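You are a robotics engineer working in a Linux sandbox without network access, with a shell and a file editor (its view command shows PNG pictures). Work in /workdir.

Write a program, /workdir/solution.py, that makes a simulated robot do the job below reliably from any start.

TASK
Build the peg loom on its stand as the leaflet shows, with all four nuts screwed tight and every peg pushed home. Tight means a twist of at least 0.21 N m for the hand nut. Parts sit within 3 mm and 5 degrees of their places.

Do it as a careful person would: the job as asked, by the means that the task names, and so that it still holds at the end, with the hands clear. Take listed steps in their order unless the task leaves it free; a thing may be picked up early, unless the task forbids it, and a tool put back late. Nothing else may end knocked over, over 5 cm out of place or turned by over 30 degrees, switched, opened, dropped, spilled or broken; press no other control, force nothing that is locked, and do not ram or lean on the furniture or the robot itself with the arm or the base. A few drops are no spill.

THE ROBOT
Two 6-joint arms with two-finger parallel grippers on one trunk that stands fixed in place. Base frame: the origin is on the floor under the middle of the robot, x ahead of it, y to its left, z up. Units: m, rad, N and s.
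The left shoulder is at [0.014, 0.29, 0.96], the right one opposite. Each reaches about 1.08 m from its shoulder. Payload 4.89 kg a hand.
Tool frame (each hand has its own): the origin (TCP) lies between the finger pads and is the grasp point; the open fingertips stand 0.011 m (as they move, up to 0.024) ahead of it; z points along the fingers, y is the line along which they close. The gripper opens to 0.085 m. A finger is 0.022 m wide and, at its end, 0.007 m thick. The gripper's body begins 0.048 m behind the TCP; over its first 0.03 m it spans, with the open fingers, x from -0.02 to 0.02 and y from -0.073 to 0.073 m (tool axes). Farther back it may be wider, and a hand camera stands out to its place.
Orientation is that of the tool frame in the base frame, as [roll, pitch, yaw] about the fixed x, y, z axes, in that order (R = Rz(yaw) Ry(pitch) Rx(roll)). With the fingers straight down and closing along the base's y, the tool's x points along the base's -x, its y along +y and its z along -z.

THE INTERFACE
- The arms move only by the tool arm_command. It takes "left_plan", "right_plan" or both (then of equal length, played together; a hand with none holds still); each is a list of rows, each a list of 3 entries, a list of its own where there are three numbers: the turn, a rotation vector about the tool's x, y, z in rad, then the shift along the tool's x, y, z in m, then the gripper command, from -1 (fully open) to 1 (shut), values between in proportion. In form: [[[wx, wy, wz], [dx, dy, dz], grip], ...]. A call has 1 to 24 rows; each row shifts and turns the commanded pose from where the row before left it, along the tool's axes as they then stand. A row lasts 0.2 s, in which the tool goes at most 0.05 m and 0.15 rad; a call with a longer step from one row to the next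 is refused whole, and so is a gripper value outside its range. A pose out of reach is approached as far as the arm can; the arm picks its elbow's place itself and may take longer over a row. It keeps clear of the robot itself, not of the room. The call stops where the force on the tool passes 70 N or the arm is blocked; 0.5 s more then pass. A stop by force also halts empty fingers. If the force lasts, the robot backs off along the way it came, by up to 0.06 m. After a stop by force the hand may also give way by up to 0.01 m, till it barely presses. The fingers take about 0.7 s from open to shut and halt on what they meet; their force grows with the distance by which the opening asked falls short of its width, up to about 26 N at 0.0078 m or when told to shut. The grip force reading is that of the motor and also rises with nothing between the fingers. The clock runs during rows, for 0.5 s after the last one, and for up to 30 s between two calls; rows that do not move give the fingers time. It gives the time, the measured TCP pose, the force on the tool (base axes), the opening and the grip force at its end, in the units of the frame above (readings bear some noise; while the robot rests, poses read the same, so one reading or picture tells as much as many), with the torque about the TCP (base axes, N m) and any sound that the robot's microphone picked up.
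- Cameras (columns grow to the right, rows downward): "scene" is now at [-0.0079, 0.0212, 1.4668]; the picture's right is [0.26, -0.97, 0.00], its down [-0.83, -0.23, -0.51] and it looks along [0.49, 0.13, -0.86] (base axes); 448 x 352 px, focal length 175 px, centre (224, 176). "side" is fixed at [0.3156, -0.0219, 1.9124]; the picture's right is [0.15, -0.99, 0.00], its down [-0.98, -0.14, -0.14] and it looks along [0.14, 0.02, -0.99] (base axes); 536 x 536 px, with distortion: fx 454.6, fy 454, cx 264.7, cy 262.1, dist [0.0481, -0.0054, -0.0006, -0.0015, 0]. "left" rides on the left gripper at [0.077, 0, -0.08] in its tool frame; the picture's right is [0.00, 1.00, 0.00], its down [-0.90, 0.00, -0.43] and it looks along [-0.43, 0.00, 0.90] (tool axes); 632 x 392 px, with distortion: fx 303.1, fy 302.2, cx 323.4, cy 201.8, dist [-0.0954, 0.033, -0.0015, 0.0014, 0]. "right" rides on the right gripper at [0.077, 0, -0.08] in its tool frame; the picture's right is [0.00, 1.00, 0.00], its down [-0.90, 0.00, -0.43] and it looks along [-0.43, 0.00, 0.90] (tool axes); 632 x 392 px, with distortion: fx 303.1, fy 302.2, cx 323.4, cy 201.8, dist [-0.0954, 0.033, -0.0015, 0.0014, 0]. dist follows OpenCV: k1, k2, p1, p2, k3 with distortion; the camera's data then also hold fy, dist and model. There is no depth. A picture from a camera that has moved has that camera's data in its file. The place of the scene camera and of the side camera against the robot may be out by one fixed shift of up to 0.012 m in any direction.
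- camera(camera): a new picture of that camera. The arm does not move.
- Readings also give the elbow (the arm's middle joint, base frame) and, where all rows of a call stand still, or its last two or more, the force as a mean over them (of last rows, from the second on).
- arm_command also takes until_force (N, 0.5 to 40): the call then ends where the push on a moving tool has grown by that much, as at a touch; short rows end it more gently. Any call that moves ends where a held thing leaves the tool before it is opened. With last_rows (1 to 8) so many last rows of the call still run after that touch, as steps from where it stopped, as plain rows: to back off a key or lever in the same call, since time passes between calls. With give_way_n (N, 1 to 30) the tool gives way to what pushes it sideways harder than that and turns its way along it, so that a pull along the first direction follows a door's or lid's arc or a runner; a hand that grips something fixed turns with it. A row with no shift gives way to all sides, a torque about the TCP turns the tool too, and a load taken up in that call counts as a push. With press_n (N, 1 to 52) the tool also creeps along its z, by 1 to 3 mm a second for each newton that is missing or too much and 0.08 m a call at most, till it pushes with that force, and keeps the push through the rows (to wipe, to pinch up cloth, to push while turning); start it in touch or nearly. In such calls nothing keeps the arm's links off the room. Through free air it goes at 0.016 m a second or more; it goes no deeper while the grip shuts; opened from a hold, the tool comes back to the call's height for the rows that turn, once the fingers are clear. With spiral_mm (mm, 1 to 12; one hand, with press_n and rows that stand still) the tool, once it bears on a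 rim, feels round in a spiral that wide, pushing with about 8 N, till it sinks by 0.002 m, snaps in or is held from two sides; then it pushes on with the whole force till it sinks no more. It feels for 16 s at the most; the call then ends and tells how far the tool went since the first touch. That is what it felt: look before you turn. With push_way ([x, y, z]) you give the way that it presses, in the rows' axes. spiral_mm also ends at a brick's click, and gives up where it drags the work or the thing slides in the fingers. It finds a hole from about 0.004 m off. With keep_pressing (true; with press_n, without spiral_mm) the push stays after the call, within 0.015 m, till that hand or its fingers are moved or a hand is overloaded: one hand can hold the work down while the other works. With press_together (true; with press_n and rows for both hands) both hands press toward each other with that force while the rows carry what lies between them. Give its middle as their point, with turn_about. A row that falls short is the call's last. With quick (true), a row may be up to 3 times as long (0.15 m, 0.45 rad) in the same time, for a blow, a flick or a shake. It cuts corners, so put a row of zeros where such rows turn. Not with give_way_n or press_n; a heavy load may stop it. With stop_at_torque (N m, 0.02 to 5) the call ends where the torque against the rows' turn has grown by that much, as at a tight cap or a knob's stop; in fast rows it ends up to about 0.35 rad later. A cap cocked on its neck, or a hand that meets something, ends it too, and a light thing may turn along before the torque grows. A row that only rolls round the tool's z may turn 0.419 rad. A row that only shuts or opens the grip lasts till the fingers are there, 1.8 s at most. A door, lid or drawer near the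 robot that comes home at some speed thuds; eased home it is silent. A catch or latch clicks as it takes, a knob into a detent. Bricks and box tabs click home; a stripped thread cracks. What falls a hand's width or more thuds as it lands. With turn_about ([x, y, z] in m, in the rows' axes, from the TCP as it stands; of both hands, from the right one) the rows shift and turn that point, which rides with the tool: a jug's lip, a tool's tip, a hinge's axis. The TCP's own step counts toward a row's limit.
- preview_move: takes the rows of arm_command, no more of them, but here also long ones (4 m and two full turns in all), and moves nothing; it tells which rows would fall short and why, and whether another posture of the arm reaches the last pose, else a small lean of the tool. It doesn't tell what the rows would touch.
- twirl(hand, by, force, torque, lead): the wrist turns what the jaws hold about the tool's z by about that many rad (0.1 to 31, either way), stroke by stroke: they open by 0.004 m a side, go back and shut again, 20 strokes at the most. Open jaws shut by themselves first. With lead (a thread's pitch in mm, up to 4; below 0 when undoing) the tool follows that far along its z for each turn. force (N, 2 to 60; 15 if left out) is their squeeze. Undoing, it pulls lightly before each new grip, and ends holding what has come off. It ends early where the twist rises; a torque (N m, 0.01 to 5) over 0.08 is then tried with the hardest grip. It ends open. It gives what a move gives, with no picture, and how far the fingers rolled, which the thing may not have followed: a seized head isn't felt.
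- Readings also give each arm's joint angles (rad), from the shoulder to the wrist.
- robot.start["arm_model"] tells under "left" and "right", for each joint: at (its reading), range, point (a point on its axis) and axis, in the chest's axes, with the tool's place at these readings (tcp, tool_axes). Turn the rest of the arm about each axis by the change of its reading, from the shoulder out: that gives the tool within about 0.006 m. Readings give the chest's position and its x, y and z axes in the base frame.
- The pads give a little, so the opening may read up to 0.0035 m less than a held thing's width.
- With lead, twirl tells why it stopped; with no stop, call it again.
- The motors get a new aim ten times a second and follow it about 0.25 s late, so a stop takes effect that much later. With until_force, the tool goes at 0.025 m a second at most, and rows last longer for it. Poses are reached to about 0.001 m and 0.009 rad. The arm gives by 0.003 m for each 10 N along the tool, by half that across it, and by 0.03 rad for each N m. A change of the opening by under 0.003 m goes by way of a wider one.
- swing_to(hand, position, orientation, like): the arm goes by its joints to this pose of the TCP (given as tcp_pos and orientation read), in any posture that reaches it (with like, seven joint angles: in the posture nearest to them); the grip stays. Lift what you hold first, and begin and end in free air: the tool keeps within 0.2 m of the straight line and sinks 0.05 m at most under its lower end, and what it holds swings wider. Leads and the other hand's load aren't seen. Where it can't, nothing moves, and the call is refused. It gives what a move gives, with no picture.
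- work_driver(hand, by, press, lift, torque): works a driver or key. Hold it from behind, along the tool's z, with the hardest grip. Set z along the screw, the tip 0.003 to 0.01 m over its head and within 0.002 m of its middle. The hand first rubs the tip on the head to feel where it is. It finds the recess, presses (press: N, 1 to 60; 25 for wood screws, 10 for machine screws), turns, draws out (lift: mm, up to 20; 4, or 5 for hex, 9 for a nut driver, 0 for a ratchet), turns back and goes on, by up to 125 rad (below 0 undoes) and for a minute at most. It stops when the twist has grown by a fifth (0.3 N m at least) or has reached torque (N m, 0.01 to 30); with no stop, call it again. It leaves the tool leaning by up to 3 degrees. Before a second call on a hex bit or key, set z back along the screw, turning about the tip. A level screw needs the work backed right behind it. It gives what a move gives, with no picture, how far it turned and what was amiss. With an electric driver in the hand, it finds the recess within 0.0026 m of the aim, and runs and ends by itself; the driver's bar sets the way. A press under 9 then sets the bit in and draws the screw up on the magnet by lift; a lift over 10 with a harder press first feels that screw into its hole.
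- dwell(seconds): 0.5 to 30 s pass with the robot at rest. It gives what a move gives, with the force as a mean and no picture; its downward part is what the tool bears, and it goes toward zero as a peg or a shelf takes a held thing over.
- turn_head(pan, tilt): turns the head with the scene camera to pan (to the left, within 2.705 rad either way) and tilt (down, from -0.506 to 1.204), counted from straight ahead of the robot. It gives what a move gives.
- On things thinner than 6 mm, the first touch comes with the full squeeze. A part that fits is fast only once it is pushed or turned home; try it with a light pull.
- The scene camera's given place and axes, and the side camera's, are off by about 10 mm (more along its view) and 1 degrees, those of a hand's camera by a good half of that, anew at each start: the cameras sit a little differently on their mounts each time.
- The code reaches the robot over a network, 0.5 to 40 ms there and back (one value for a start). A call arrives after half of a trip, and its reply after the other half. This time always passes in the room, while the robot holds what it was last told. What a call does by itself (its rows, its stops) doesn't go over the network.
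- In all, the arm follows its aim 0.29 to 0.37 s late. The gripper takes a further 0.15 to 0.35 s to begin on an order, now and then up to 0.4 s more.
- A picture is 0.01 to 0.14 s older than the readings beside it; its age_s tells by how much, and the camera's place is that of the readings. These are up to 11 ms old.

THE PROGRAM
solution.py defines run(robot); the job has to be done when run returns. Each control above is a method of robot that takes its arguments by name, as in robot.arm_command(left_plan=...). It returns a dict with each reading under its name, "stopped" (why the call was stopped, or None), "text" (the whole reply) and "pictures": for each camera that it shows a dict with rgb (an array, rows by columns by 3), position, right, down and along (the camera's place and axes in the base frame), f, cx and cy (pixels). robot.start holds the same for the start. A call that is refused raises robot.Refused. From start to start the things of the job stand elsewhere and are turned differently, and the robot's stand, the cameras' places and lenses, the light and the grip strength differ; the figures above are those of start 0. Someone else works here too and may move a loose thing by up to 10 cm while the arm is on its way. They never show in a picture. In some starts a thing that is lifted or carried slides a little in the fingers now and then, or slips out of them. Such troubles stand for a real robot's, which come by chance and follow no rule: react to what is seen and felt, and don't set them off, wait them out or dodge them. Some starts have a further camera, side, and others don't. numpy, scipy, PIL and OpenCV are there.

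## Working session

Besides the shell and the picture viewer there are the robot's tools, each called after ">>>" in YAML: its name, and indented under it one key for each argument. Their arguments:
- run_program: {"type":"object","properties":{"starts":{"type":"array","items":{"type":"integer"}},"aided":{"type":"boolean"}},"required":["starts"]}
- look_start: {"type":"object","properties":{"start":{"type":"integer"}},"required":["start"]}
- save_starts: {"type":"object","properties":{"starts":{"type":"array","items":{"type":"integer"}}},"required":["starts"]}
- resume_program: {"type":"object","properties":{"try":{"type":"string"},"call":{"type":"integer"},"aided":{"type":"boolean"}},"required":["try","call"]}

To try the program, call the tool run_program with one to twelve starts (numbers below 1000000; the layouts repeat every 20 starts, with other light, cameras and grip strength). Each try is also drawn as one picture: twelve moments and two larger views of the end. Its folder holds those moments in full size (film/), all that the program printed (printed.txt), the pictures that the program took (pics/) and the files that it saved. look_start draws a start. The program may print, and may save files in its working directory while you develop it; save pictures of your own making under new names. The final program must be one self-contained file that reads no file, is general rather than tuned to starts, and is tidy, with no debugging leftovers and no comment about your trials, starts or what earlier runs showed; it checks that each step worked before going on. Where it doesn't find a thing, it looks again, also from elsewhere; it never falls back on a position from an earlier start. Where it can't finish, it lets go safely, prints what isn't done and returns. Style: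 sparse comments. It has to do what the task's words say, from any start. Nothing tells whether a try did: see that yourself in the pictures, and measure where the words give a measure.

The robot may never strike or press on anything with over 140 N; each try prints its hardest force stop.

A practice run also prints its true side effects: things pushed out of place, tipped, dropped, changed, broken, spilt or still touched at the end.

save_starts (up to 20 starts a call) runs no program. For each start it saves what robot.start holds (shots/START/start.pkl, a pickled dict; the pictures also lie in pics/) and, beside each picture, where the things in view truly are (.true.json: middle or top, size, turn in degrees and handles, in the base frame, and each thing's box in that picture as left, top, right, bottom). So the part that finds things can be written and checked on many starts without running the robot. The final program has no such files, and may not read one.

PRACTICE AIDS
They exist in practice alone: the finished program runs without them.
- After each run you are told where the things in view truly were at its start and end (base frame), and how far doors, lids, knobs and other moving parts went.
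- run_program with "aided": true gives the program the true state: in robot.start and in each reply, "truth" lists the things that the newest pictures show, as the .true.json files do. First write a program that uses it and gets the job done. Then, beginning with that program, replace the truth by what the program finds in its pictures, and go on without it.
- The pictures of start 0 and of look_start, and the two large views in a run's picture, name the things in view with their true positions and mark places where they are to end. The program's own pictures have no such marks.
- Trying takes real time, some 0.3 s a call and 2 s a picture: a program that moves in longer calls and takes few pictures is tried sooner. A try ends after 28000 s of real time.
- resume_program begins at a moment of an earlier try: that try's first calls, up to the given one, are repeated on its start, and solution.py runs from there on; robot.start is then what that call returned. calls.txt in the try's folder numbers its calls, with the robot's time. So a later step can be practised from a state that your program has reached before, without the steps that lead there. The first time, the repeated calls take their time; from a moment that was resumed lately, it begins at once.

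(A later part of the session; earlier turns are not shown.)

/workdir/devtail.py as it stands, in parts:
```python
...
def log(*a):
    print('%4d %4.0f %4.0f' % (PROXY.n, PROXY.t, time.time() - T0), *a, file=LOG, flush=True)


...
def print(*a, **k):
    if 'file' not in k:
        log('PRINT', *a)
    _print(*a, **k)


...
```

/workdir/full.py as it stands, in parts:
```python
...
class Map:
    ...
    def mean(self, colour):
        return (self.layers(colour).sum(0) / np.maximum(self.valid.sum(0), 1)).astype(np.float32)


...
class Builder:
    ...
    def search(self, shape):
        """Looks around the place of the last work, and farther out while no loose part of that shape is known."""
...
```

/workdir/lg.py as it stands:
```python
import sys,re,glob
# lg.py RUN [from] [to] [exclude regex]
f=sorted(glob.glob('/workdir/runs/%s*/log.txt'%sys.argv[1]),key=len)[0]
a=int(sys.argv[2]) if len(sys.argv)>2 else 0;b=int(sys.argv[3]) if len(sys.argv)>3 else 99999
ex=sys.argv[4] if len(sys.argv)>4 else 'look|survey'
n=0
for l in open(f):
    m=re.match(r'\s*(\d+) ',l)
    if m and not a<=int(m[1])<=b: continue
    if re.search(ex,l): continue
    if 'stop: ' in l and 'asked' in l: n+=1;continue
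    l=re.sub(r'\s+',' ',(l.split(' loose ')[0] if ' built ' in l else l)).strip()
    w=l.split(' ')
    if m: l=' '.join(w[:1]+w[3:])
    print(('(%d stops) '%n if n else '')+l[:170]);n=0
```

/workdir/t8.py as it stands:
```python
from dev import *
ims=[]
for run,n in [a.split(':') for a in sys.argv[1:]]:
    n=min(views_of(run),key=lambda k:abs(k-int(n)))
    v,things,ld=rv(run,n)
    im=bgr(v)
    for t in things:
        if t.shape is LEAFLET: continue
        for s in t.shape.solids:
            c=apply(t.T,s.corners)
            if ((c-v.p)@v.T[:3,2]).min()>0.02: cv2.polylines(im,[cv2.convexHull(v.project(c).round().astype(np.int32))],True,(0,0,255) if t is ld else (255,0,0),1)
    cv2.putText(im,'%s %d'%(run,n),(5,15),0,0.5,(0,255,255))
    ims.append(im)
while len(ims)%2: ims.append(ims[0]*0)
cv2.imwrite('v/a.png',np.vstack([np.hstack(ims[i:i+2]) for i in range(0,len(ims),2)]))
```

```bash
cd /workdir; for s in 60 64 65 69; do echo "== $s"; grep -E "slid|stop: .*until_force': 12|DROPPED|PRINT" runs/037_start$s/log.txt | cut -c1-230 | sed 's/  */ /g' | head -48; done
```

```text
== 60
 186 380 555 DROPPED peg [543.1 110. 865.1]
 187 382 557 PRINT trying again: injected
 200 410 580 slide 
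 208 440 623 slid [541.11 411.88 739.77 -0.8 -2.4 0.8 ]
 209 444 632 slid [459.71 411.28 739.77 4.5 1.6 -0.1 ]
 218 464 651 slide 
 234 482 671 slid [472.15 433.73 739.77 -1.3 -3. 0.7 ]
 235 486 677 slid [413.05 435.43 739.77 4.1 0. 0.1 ]
 245 506 698 slide 
 259 524 720 slid [413.46 435.54 739.77 0. 0.4 1.6 ]
 260 526 728 slid [373.46 433.94 739.77 4.6 -0.3 2.5 ]
 290 595 806 slide 
 325 614 845 stop: stopped in row 1 (left hand): the force on the tool changed by as much as was asked; the commanded pose now lies on the row's line, as far along as th {'until_force': 12}
 325 614 845 slid [382.63 434.78 739.77 4.9 0. 2. ]
 325 614 845 ! slide the loom does not slide
 325 614 845 ! install the loom does not slide
 325 614 845 PRINT trying again: the loom does not slide
 335 632 864 slide 
 370 651 903 slid [412.64 435.32 739.77 -3. 0.6 0.3 ]
 371 652 907 slid [413.34 435.52 739.77 -2.7 0.5 0.8 ]
 372 656 919 slid [473.54 433.62 739.77 -2.5 0.1 -0.1 ]
 373 658 924 slid [461.64 410.62 739.77 3.1 4.8 1. ]
 374 660 930 stop: stopped in row 2 (left hand): the force on the tool changed by as much as was asked; the commanded pose now lies on the row's line, as far along as th {'until_force': 12}
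 374 660 930 slid [481.94 409.42 739.77 3.8 1.6 -0.2 ]
 374 660 930 ! slide the loom does not slide
 374 660 930 ! install the loom does not slide
 374 660 930 PRINT trying again: the loom does not slide
 382 678 951 slide 
 401 698 981 slid [542.65 412.1 739.77 -0.3 -0.4 -1.1 ]
 402 704 999 stop: stopped in row 7 (left hand): the force on the tool changed by as much as was asked; the commanded pose now lies on the row's line, as far along as th {'until_force': 12}
 402 704 999 slid [522.75 300. 739.77 -1. -4. 1.7 ]
 402 704 999 ! slide the loom does not slide
 402 704 999 ! install the loom does not slide
 402 704 999 PRINT trying again: the loom does not slide
 410 722 1023 slide 
 419 746 1058 slid [491.9 111.1 739.77 0.6 2. -0.2 ]
 461 822 1151 DROPPED peg [441.4 146.3 863.2]
 462 824 1153 PRINT trying again: injected
 477 852 1184 slide 
 486 875 1222 stop: stopped in row 6 (left hand): the force on the tool changed by as much as was asked; the commanded pose now lies on the row's line, as far along as th {'until_force': 12}
 486 875 1222 slid [486.03 205.49 739.77 1.8 3.2 -0.3 ]
 486 875 1222 ! slide the loom does not slide
 486 875 1222 ! uncover the loom does not slide
 486 875 1222 ! rescue the loom does not slide
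 486 875 1222 ! install the loom does not slide
 486 875 1222 PRINT trying again: the loom does not slide
 494 892 1249 slide 
 504 922 1307 slid [474.43 418.91 739.77 -0.6 -2.7 0.5 ]
== 64
 192 411 575 DROPPED peg [499.6 194.1 862.4]
 193 413 576 PRINT trying again: injected
 205 439 602 slide 
 213 461 629 slid [524.55 187.08 739.89 -1.9 -4.6 0.4 ]
 214 466 639 slid [517.95 111.28 739.89 -1.6 5.4 3.7 ]
 245 536 714 slide 
 255 562 753 slid [524.28 186.01 739.89 -0.9 -3.9 0.6 ]
 256 565 764 slid [522.58 143.31 739.89 -0.5 3.5 1.7 ]
 299 643 872 DROPPED peg [546.2 93.4 864.4]
 300 644 874 PRINT trying again: injected
 312 670 904 slide 
 321 691 930 slid [522.28 144.03 739.89 0.3 0.4 0.2 ]
 322 696 955 slid [528.58 242.73 739.89 -1. -4.8 2.9 ]
 359 771 1052 slide 
 367 795 1083 slid [523.32 143.08 739.89 0.3 3.3 0.1 ]
 368 796 1086 slid [522.12 143.88 739.89 -0.5 -1.9 -0.2 ]
 411 880 1210 PRINT not done: 4 x nut not tight
== 65
 201 400 568 DROPPED peg [534.5 214.5 863.9]
 202 402 570 PRINT trying again: injected
 214 429 597 slide 
 222 450 625 stop: stopped in row 5 (left hand): the force on the tool changed by as much as was asked; the commanded pose now lies on the row's line, as far along as th {'until_force': 12}
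 222 450 625 slid [499.06 301.9 740.02 1.2 3.7 1.6 ]
 222 450 625 ! slide the loom does not slide
 222 450 625 ! uncover the loom does not slide
 222 450 625 ! rescue the loom does not slide
 222 450 625 ! install the loom does not slide
 222 450 625 PRINT trying again: the loom does not slide
 230 468 645 slide 
 238 492 672 slid [500.09 443.68 740.02 1.4 -4.4 -0.5 ]
 239 498 689 slid [380.99 452.18 740.02 4.6 -2.5 -0.8 ]
 249 520 720 slide 
 267 537 751 slid [380.64 461.12 740.02 1.6 -4.2 0. ]
 268 541 765 slid [322.54 466.32 740.02 3.6 0.4 0.8 ]
 299 614 851 slide 
 333 634 896 stop: stopped in row 1 (left hand): the force on the tool changed by as much as was asked; the commanded pose now lies on the row's line, as far along as th {'until_force': 12}
 333 634 896 slid [328.84 464.82 740.02 4.4 0. 1.1 ]
 333 634 896 ! slide the loom does not slide
 333 634 896 ! install the loom does not slide
 333 634 896 PRINT trying again: the loom does not slide
 343 652 919 slide 
 375 669 962 slid [379.8 460.8 740.02 -4.6 0. 0.8 ]
 376 671 969 slid [381.9 450.9 740.02 -0.1 3.6 -0.8 ]
 377 672 979 stop: stopped in row 2 (left hand): the force on the tool changed by as much as was asked; the commanded pose now lies on the row's line, as far along as th {'until_force': 12}
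 377 672 979 slid [400.8 448.8 740.02 4.3 -1.3 0.3 ]
 377 672 979 ! slide the loom does not slide
 377 672 979 ! install the loom does not slide
 377 672 979 PRINT trying again: the loom does not slide
 387 691 1003 slide 
 410 715 1055 slid [499.16 443.88 740.02 -4. 1.4 1.7 ]
 411 722 1072 slid [500.46 301.08 740.02 -0.9 3.5 1.8 ]
 412 726 1090 slid [487.26 218.48 740.02 0.8 3.8 0.5 ]
 427 759 1129 DROPPED peg [544.8 317.4 839.4]
 428 761 1131 PRINT trying again: injected
 472 852 1254 DROPPED peg [610.4 212.1 865.7]
 473 853 1256 PRINT trying again: injected
 523 972 1388 DROPPED peg [487.2 242.1 863.4]
 524 974 1389 PRINT trying again: injected
 639 1204 1651 PRINT not done: 4 x nut not tight
== 69
 86 201 341 PRINT trying again: the rail has slipped out
 179 371 497 DROPPED nut [431.5 209.8 857. ]
 180 373 498 PRINT trying again: injected
 204 420 547 slide 
 217 441 568 stop: stopped in row 2 (left hand): the force on the tool changed by as much as was asked; the commanded pose now lies on the row's line, as far along as th {'until_force': 12}
 217 441 568 slid [477.05 227.15 739.81 0.8 3.4 1.1 ]
 217 441 568 ! slide the loom does not slide
 217 441 568 ! uncover the loom does not slide
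 217 441 568 ! rescue the loom does not slide
 217 441 568 ! install the loom does not slide
 217 441 568 PRINT trying again: the loom does not slide
 225 459 589 slide 
 251 478 614 slid [477.01 225.49 739.81 -0.5 0.3 0.2 ]
 252 484 625 slid [575.71 224.49 739.81 -4.7 1.2 0.4 ]
 263 503 645 slide 
 272 536 693 slid [596.06 536.61 739.81 -0.3 -3.1 -0.1 ]
 273 542 711 slid [717.66 535.71 739.81 -3.4 0.7 -1.3 ]
 309 612 794 slide 
 318 638 830 slid [596.16 536.11 739.81 3.4 -0.4 0.4 ]
 319 651 871 slid [574.56 227.61 739.81 1.3 4.2 0.8 ]
 320 657 882 slid [479.36 222.21 739.81 3.6 0.3 -0.2 ]
 321 658 886 slid [476.86 224.91 739.81 1.8 -2.9 0.3 ]
 322 660 892 slid [476.56 209.91 739.81 -0.1 4.4 -0.4 ]
 340 695 933 DROPPED nut [526.3 238.6 859.9]
 341 697 934 PRINT trying again: injected
 353 724 967 slide 
 364 748 999 slid [549.93 259.92 739.81 -3. -1.4 -0.1 ]
 365 751 1006 slid [489.93 263.92 739.81 2.7 0.2 0.3 ]
 374 771 1028 slide 
 383 792 1050 slid [525.43 272.05 739.81 -4.5 -2.6 1.6 ]
 384 796 1060 slid [467.03 274.05 739.81 5.1 -0.9 1.9 ]
 394 816 1090 slide 
 418 846 1150 slid [479.71 480.14 739.81 -1.6 -2. 0.1 ]
 419 851 1167 slid [377.81 482.94 739.81 3.9 0.6 0.8 ]
 451 930 1265 slide 
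 482 952 1315 slid [477.86 479.17 739.81 -5.5 1.3 -0.8 ]
 483 962 1336 slid [467.36 275.87 739.81 -1.2 4.7 -0.2 ]
 484 965 1342 stop: stopped in row 5 (left hand): the force on the tool changed by as much as was asked; the commanded pose now lies on the row's line, as far along as th {'until_force': 12}
 484 965 1342 slid [521.56 271.67 739.81 2.7 0.7 -0.5 ]
 484 965 1342 ! slide the loom does not slide
 484 965 1342 ! install the loom does not slide
 484 965 1342 PRINT trying again: the loom does not slide
 493 983 1358 slide 
 501 999 1372 slid [524.76 272.23 739.81 -2.7 3.5 3.2 ]
 502 1002 1376 slid [491.06 261.83 739.81 4.9 1.2 1.5 ]
 503 1006 1383 slid [547.76 258.33 739.81 -5.1 0.1 3.5 ]
 504 1010 1390 slid [479.76 213.63 739.81 3.1 0.7 1.6 ]
 606 1209 1651 DROPPED rod [535.4 236.8 834.5]
```

```bash
cd /workdir; python lg.py 037_start60 500 2000 'look|survey|update|loom w0.[4-9]|above|guide|hold|insert|harder| ! (install|rescue|extract|take|uncover|slide)|width \[|astray\?|free_hand' | cut -c1-150 | head -90
```

```text
503 width [27.8]
504 slid [474.43 418.91 739.77 -0.6 -2.7 0.5 ]
(1 stops) 505 slid [534.43 416.21 739.77 3.7 1.4 -0.4 ]
505 PRINT trying again: the loom does not slide
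507 search
517 astray [0.]
523 install peg [-82. -62.] built 5
523 rescue
523 extract
523 uncover
523 slide
524 take left bar at [617.19 414.5 786.77] slack 0.014
532 width [28.2]
533 slid [488.3 417.46 739.77 4.4 0. 1.3 ]
(1 stops) 534 slid [499.4 415.96 739.77 4.5 -0.1 2.1 ]
534 PRINT trying again: the loom does not slide
536 search
542 install peg [-82. -62.] built 5
542 rescue
542 uncover
542 slide
543 take left bar at [581.49 414.94 786.77] slack 0.014
549 width [28.1]
550 slid [451.7 428.82 739.77 4.3 1. -1.4 ]
(1 stops) 551 slid [506.6 427.22 739.77 2.7 0.1 -2.4 ]
551 PRINT trying again: the loom does not slide
553 search
563 astray [0.]
579 astray [0.]
579 install peg [-82. -62.] built 5
579 rescue
579 uncover
579 slide
579 take left bar at [588.39 425.44 786.77] slack 0.014
587 width [28.]
588 slid [472. 427.25 739.77 3.2 0. 2.5 ]
(1 stops) 589 slid [478.4 426.65 739.77 3.3 -0.8 2. ]
589 PRINT trying again: the loom does not slide
591 search
597 install peg [-82. -62.] built 5
597 rescue
597 uncover
597 slide
617 take left bar at [560.71 425.37 786.77] slack 0.014
624 width [28.1]
625 slid [456.02 427.07 739.77 1.8 0.8 -0.2 ]
(1 stops) 626 slid [493.52 426.87 739.77 3.1 -1.3 -0.4 ]
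626 PRINT trying again: the loom does not slide
628 search
634 install peg [-82. -62.] built 5
634 rescue
634 extract
634 uncover
634 slide
635 take left bar at [576.94 425.15 786.77] slack 0.014
643 width [28.3]
644 slid [472.36 426.96 739.77 3.6 -0.9 -0.5 ]
645 slid [549.56 425.86 739.77 -4.2 -0.9 1. ]
648 search
657 install peg [-82. -62.] built 5
657 rescue
657 extract
664 rough width [39.2 39. ]
665 weight [0.7 0.8 0.1]
666 lift [ 0.5 0.8 -0.2]
666 set_down
(1 stops) 673 search
682 install peg [-82. -62.] built 5
682 slide
684 take left bar at [630.29 424.48 786.77] slack 0.014
693 width [27.9]
694 slid [473.22 428.11 739.77 2.7 -0.8 0.4 ]
(1 stops) 695 slid [479.12 426.41 739.77 3.5 -1.4 -0.3 ]
695 PRINT trying again: the loom does not slide
697 search
703 install peg [-82. -62.] built 5
703 slide
708 take left bar at [562.5 424.11 786.77] slack 0.014
714 width [27.8]
715 slid [493.43 426.83 739.77 -5. -0.7 2.5 ]
716 slid [457.03 428.03 739.77 4.2 -1.3 1.2 ]
717 slid [477.33 425.33 739.77 -4.4 0.4 1.4 ]
718 slid [474.43 427.43 739.77 2.7 -0.8 0.1 ]
719 slid [504.03 426.23 739.77 -3.7 -1. 0. ]
720 slid [453.13 429.63 739.77 3.5 -1.8 0.9 ]
(1 stops) 721 slid [464.03 426.93 739.77 4.1 -1. -0.3 ]
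721 PRINT trying again: the loom does not slide
723 search
729 install peg [-82. -62.] built 5
729 slide
```

```bash
cd /workdir; python lg.py 037_start61 50 260 'look|survey|above|guide|harder| ! (install|rescue|extract|take|uncover|slide)|width \[|free_hand' | cut -c1-150 | head -70
```

```text
55 width [25.9]
56 lift [-0.2 0.5 0.6]
58 hold q0.77 m0.97 n198 [ 0.35 -0. -1.51 2.86]
58 loom w0.82 q0.97 m0.50 n395 [ 0.1 -0.14 -0.67]
58 SKEW (1, 0.022) axis [ 1. -0.01 -0. ]
66 insert [ 0.18 -0.21 35.93 1.6 0.7 6.2 ]
67 hold q0.69 m0.94 n208 [ -0.07 0.01 -2.33 113.36]
71 PRINT trying again: the rail is canted on a stud
73 search
79 update
79 loom w0.82 q0.94 m0.50 n778 [-0.8 0.04 2.19]
83 astray? [ 0.8 524.97 271.92 805.41]
89 update
89 loom w0.48 q0.67 m0.50 n1376 [ 0.29 -0.14 0.07]
89 astray [ 0.91 524.97 271.9 805.55]
89 install rail [ 0. 100.] built 0
89 rescue
89 extract
100 rough width [25.8 26.01]
101 weight [0.5 0.3 1.5]
102 lift [0.2 0.6 3.2]
102 set_down
(1 stops) 109 search
115 update
115 install rail [ 0. 100.] built 0
115 take left rail at [511.58 557.21 748.45] slack 0.014
123 width [26.]
124 lift [-0.3 0.3 0.2]
126 hold q0.41 m0.85 n215 [-0.17 0. -0.41 -5.03]
126 loom w0.00 q0.01 m0.50 n402 [ 11.75 13.95 -44.95]
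126 PRINT trying again: the stand is not where it was
127 lift [0.2 0.6 0.3]
127 set_down
(1 stops) 133 search
142 update
142 install rail [ 0. 100.] built 0
143 take left rail at [372.33 497.33 748.68] slack 0.014
153 width [26.2]
154 lift [ 1.2 -0.4 1.5]
156 hold q0.65 m0.91 n215 [ 0.48 0. -1.08 -2.14]
156 loom w0.00 q0.01 m0.50 n412 [ 14.99 2.35 -44.44]
156 PRINT trying again: the stand is not where it was
157 lift [0.7 0. 0.9]
157 set_down
(1 stops) 164 search
173 update
173 install rail [ 0. 100.] built 0
174 take left rail at [396.03 498.47 748.67] slack 0.014
182 width [25.8]
183 lift [-0.8 -0.5 0.8]
185 hold q0.53 m0.89 n261 [-0.06 -0. -1.2 2.5 ]
185 loom w0.00 q0.01 m0.50 n382 [ 8.77 -9.93 2.81]
185 PRINT trying again: the stand is not where it was
186 lift [-0.3 -0.4 1.4]
186 set_down
(1 stops) 193 search
202 update
202 install rail [ 0. 100.] built 0
203 take left rail at [370.85 474.13 748.68] slack 0.014
210 width [26.]
211 lift [-0.2 -1. 1.1]
213 hold q0.65 m0.88 n216 [-0.44 -0. -0.72 -6.41]
213 loom w0.00 q0.01 m0.50 n406 [ 11.66 11.3 -43.78]
213 PRINT trying again: the stand is not where it was
214 lift [-0.6 -0.2 0.6]
214 set_down
(1 stops) 221 search
230 update
230 install rail [ 0. 100.] built 0
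231 take left rail at [396.79 547.68 748.75] slack 0.014
```

```bash
cd /workdir; cat > t35.py <<'E'
import glob,re,numpy as np,collections
R=collections.defaultdict(list)
for f in sorted(glob.glob('runs/037_start*/log.txt')):
    cur=None
    for l in open(f):
        m=re.search(r'take \w+ (\w+) at',l)
        if m: cur=m[1]
        if 'rough width' in l: cur='rough'
        m=re.search(r' (lift|weight) +\[(.*)\]',l)
        if m: R[cur,m[1]].append(float(m[2].split()[2]))
for k,v in R.items(): print(k,len(v),np.mean(v).round(2),np.std(v).round(2),np.sort(v)[-6:],np.sort(v)[:3])
E
python t35.py; grep -h snug runs/037_start7[48]/log.txt | sed 's/  */ /g' | cut -c1-250; python lg.py 037_start61 88 110 zzz | cut -c1-140; python t8.py 037_start61:85 037_start61:89 037_start61:111 037_start61:126
```

```text
('rail', 'lift') 47 0.57 0.73 [1.5 1.5 1.7 1.7 2.2 2.2] [-1.1 -0.9 -0.7]
('bar', 'lift') 16 0.81 0.74 [1.4 1.4 1.5 1.6 1.8 1.9] [-0.3 -0.2 -0.1]
('peg', 'lift') 45 0.09 0.54 [0.7 0.7 0.8 0.8 1.1 1.3] [-1.3 -1.1 -0.8]
('rough', 'weight') 16 0.21 0.74 [0.5 0.7 0.9 0.9 1.2 1.5] [-1.2 -1.1 -0.6]
('rough', 'lift') 16 0.21 0.97 [0.4 0.5 0.6 0.6 1.  3.2] [-1.3 -1.  -0.5]
('rod', 'lift') 18 0.11 0.63 [0.4 0.6 0.8 0.9 1.  1. ] [-0.9 -0.9 -0.7]
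('nut', 'lift') 13 0.6 0.72 [0.6 0.8 0.9 1.5 1.6 1.8] [-0.9 -0.1  0.1]
 244 508 724 snug [ 2. 5. 7. 3. 6. 7. 14. 16. -4. 12. 20. 27. 17. 14. 48. 35.]
 344 708 1055 snug [ 8. 4. 3. 6. 4. 7. 8. 13. 11. 19. 29. 33. 20. 34. 36.]
 427 863 1344 snug [ 4. 4. 2. 4. 3. 9. 12. 7. 13. 26. 31. 34.]
 515 1026 1558 snug [ 1. 1. 7. 2. 4. 8. 10. 7. 10. 12. 7. 24. 26. 22. 26. 50.]
 217 475 689 snug [-2. 8. 6. 5. 10. 6. 11. 9. 8. 20. 16. 19. 31. 28. 31.]
 304 652 999 snug [ 3. -2. 5. 3. 2. 7. 6. 13. 19. 18. 31. 31. 29.]
 399 833 1333 snug [-3. 5. 4. 4. 6. 10. 8. 4. 13. 14. 14. 22. 21. 28. 39. 29.]
 488 1010 1545 snug [ 3. 3. 7. 2. 6. 8. 5. 11. 8. 14. 20. 15. 23. 25. 32. 38.]
89 look left 31
89 update
89 loom w0.48 q0.67 m0.50 n1376 [ 0.29 -0.14 0.07]
89 astray [ 0.91 524.97 271.9 805.55]
89 install rail [ 0. 100.] built 0
89 rescue
89 extract
100 rough width [25.8 26.01]
101 weight [0.5 0.3 1.5]
102 lift [0.2 0.6 3.2]
102 set_down
(1 stops) 109 search
109 survey
```

View /workdir/v/a.png

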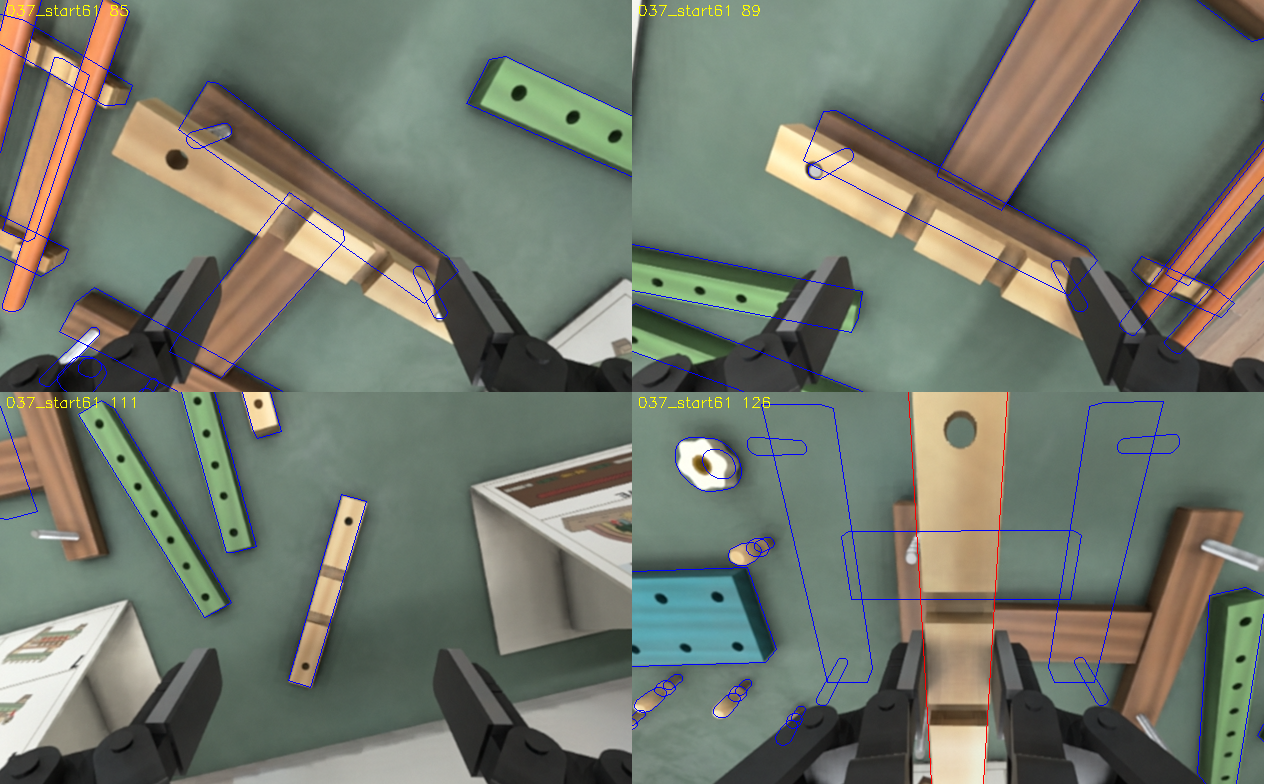

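```bash
cd /workdir; python lg.py 037_start65 425 640 'look|survey|update|loom w0.[4-9]|above|guide|hold|insert|harder| ! (install|rescue|extract|take)|width \[|free_hand|lift' | cut -c1-140; python t8.py 037_start65:434 037_start65:532 037_start65:540 037_start65:634
```

```text
425 width [12.8]
427 DROPPED peg [544.8 317.4 839.4]
428 PRINT trying again: injected
429 set_down
434 search
444 astray? [0.]
444 astray [0.]
454 astray? [ 0.31 313.57 71.35 763.35]
463 astray [0.]
463 install peg [ 82. -62.] built 6
464 take left peg at [365.9 23.45 759.52] slack 0.014
470 width [13.]
472 DROPPED peg [610.4 212.1 865.7]
473 PRINT trying again: injected
474 set_down
479 search
489 astray? [ 0.68 552.18 312.59 803.14]
495 astray [ 1.2 608.46 214.51 760.73]
495 install peg [ 82. -62.] built 6
495 rescue
495 extract
501 rough width [13. 15.33]
502 weight [ 1. -0.7 -0.6]
503 set_down
(1 stops) 509 search
515 install peg [ 82. -62.] built 6
515 take left peg at [610.08 420.01 759.52] slack 0.014
521 width [13.]
523 DROPPED peg [487.2 242.1 863.4]
524 PRINT trying again: injected
525 set_down
530 search
540 astray? [0.]
540 astray [0.]
550 astray? [ 0.33 313.57 72.11 765.15]
559 astray [0.]
559 install peg [ 82. -62.] built 6
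559 take left peg at [ 542.48 -127.54 759.52] slack 0.014
566 width [12.8]
569 loom w0.32 q0.48 m0.88 n613 [-0.18 -0.48 -8.48]
583 loom w0.37 q0.60 m0.66 n717 [-0.97 0.31 9.67]
583 seated q0.71 m0.50 n37 [ 1.54 -1.02 0. ]
583 install peg [ 82. -31.] built 7
583 take left peg at [ 591.21 -127.59 759.52] slack 0.014
591 width [13.]
605 loom w0.34 q0.49 m0.97 n896 [0.34 0.18 1.23]
605 seated q0.70 m0.50 n38 [ 0.78 -0.76 0. ]
605 install peg [82. 0.] built 8
606 take left peg at [340.23 -42.36 759.52] slack 0.014
613 width [12.9]
616 loom w0.39 q0.52 m0.95 n866 [-0.14 -0.39 -2.56]
628 loom w0.35 q0.47 m0.97 n966 [0.27 0.42 3.3 ]
628 seated q0.70 m0.50 n38 [0.39 0.04 0. ]
628 audit
634 audit [88.72 92.91 68.92 63.41 66.67]
634 withdraw
639 PRINT not done: 4 x nut not tight
639 end
```

View /workdir/v/a.png

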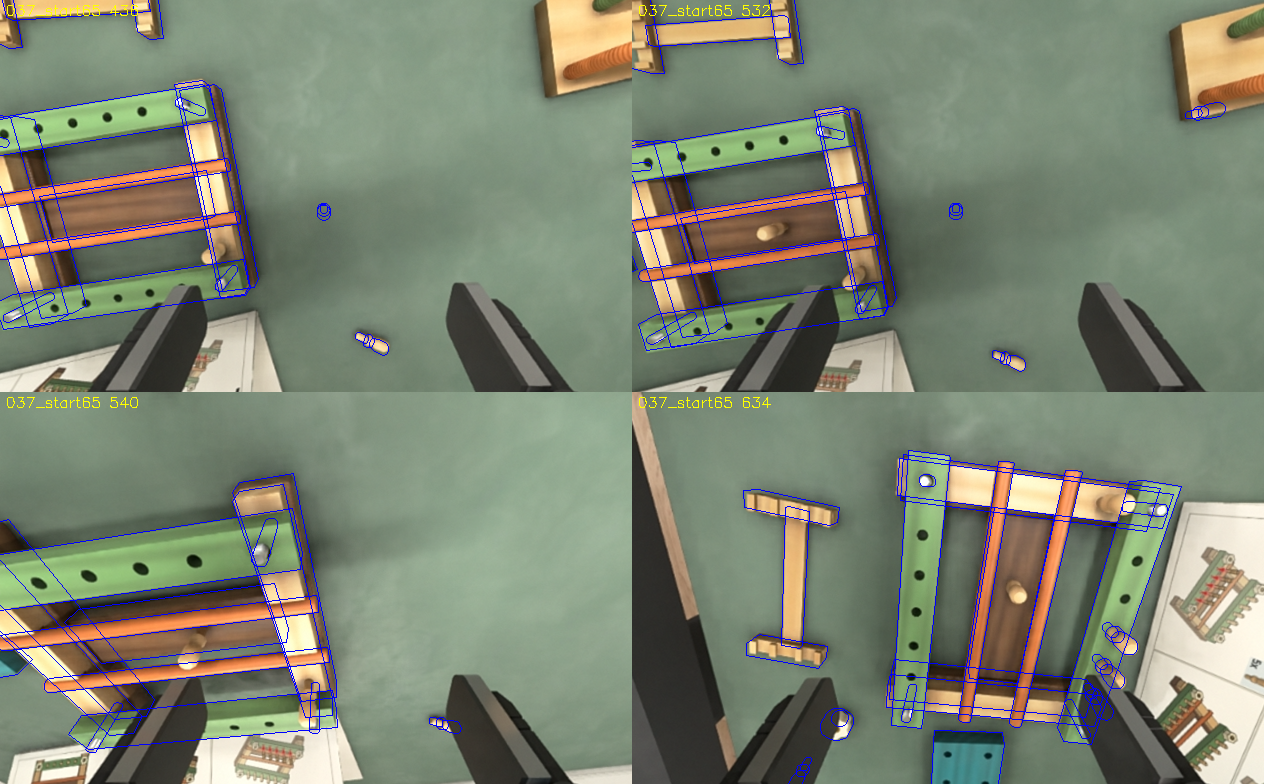

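```bash
cd /workdir; python lg.py 034_start22 185 235 'look|survey|update|loom w0.[4-9]|above|guide' | cut -c1-120 | head -16; echo; python lg.py 036_start22 215 310 'look|survey|update|loom w0.[4-9]|above|guide' | cut -c1-120 | head -30; for f in runs/0[23]*/log.txt; do grep -A40 "PRINT trying again: the \(peg\|nut\) has slipped" $f | grep -E "slipped out|astray  |take |rescue $" | grep -v " ! " | head -3 | sed 's/  */ /g' | tr '\n' ';' | sed "s|^|$f |"; echo; done | grep slipped | cut -c6-260
```

```text
185 take left rod at [244.11 150.61 757.84] slack 0.014
191 width [12.2]
194 hold q0.89 m0.50 n85 [0. 0.03 5.05 0. ]
198 insert [ 0.62 -0.7 7.45 1.1 2. 4. ]
199 hold q0.68 m0.50 n75 [-0.02 0.01 -9.27 0. ]
200 spiral [ 2.72 -0.9 14.21 1.3 1.7 1.8 ]
201 harder [ 3.12 -1.2 13.81 2.5 1.8 5.9 ]
205 DROPPED rod [448.6 230.5 841.3]
206 ! install the rod has slipped out
206 PRINT trying again: the rod has slipped out
206 free_hand
208 search
216 install rod [26. 0.] built 4
216 rescue
223 rough width [11.8 12. ]
225 set_down

215 take left rod at [243.31 150.82 758.51] slack 0.014
221 width [12.]
224 hold q0.82 m0.50 n83 [-0.01 -0.02 5.62 0. ]
230 insert [0.27 0.77 6.08 0.1 0.4 5.3 ]
231 hold q0.82 m0.50 n79 [ 0.01 -0.02 -4.38 0. ]
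232 spiral [-2.23 -0.63 4.86 0.6 -2.7 5. ]
233 harder [-2.03 -0.73 4.76 0. -1.8 11.2 ]
237 DROPPED rod [448.1 232.1 847.7]
238 ! install the rod has slipped out
238 PRINT trying again: the rod has slipped out
238 free_hand
240 search
253 astray? [ 1.32 445.15 229.48 773.08]
259 astray [ 1.35 445.12 229.36 772.07]
259 install rod [26. 0.] built 4
259 rescue
259 extract
265 rough width [11.9 11.69]
267 set_down
(1 stops) 273 search
281 install rod [26. 0.] built 4
281 take left rod at [429.07 431.33 746.51] slack 0.014
288 width [12.]
291 hold q0.90 m0.50 n94 [0. 0.01 7.88 0. ]
299 insert [-0.58 -0.39 -8.14 -2. 0.4 5.1 ]
305 seated q0.87 m0.50 n186 [-0.5 0.01 0. ]
305 install rod [-26. 0.] built 5
033_start42/log.txt  174 361 619 PRINT trying again: the nut has slipped out; 184 379 640 take left nut at [383.46 79.11 748.5 ] slack 0.014; 199 403 660 take left nut at [383.44 79.11 748.5 ] slack 0.014;
034_start21/log.txt  167 372 814 PRINT trying again: the nut has slipped out; 175 388 837 rescue ; 201 445 903 take left nut at [349.95 0.1 748.79] slack 0.014;
036_start15/log.txt  155 339 670 PRINT trying again: the nut has slipped out; 163 358 699 take left nut at [406.92 58. 748.7 ] slack 0.014; 175 388 735 PRINT trying again: the nut has slipped out;
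036_start24/log.txt  194 401 783 PRINT trying again: the peg has slipped out; 202 418 804 rescue ; 215 452 841 rescue ;
036_start46/log.txt  201 409 812 PRINT trying again: the peg has slipped out; 209 426 837 take left peg at [632.34 14.47 759.54] slack 0.014; 219 447 859 PRINT trying again: the peg has slipped out;
036_start49/log.txt  217 423 819 PRINT trying again: the peg has slipped out; 230 441 849 take left peg at [353.98 213.87 759.56] slack 0.014; 242 467 870 PRINT trying again: the peg has slipped out;
```

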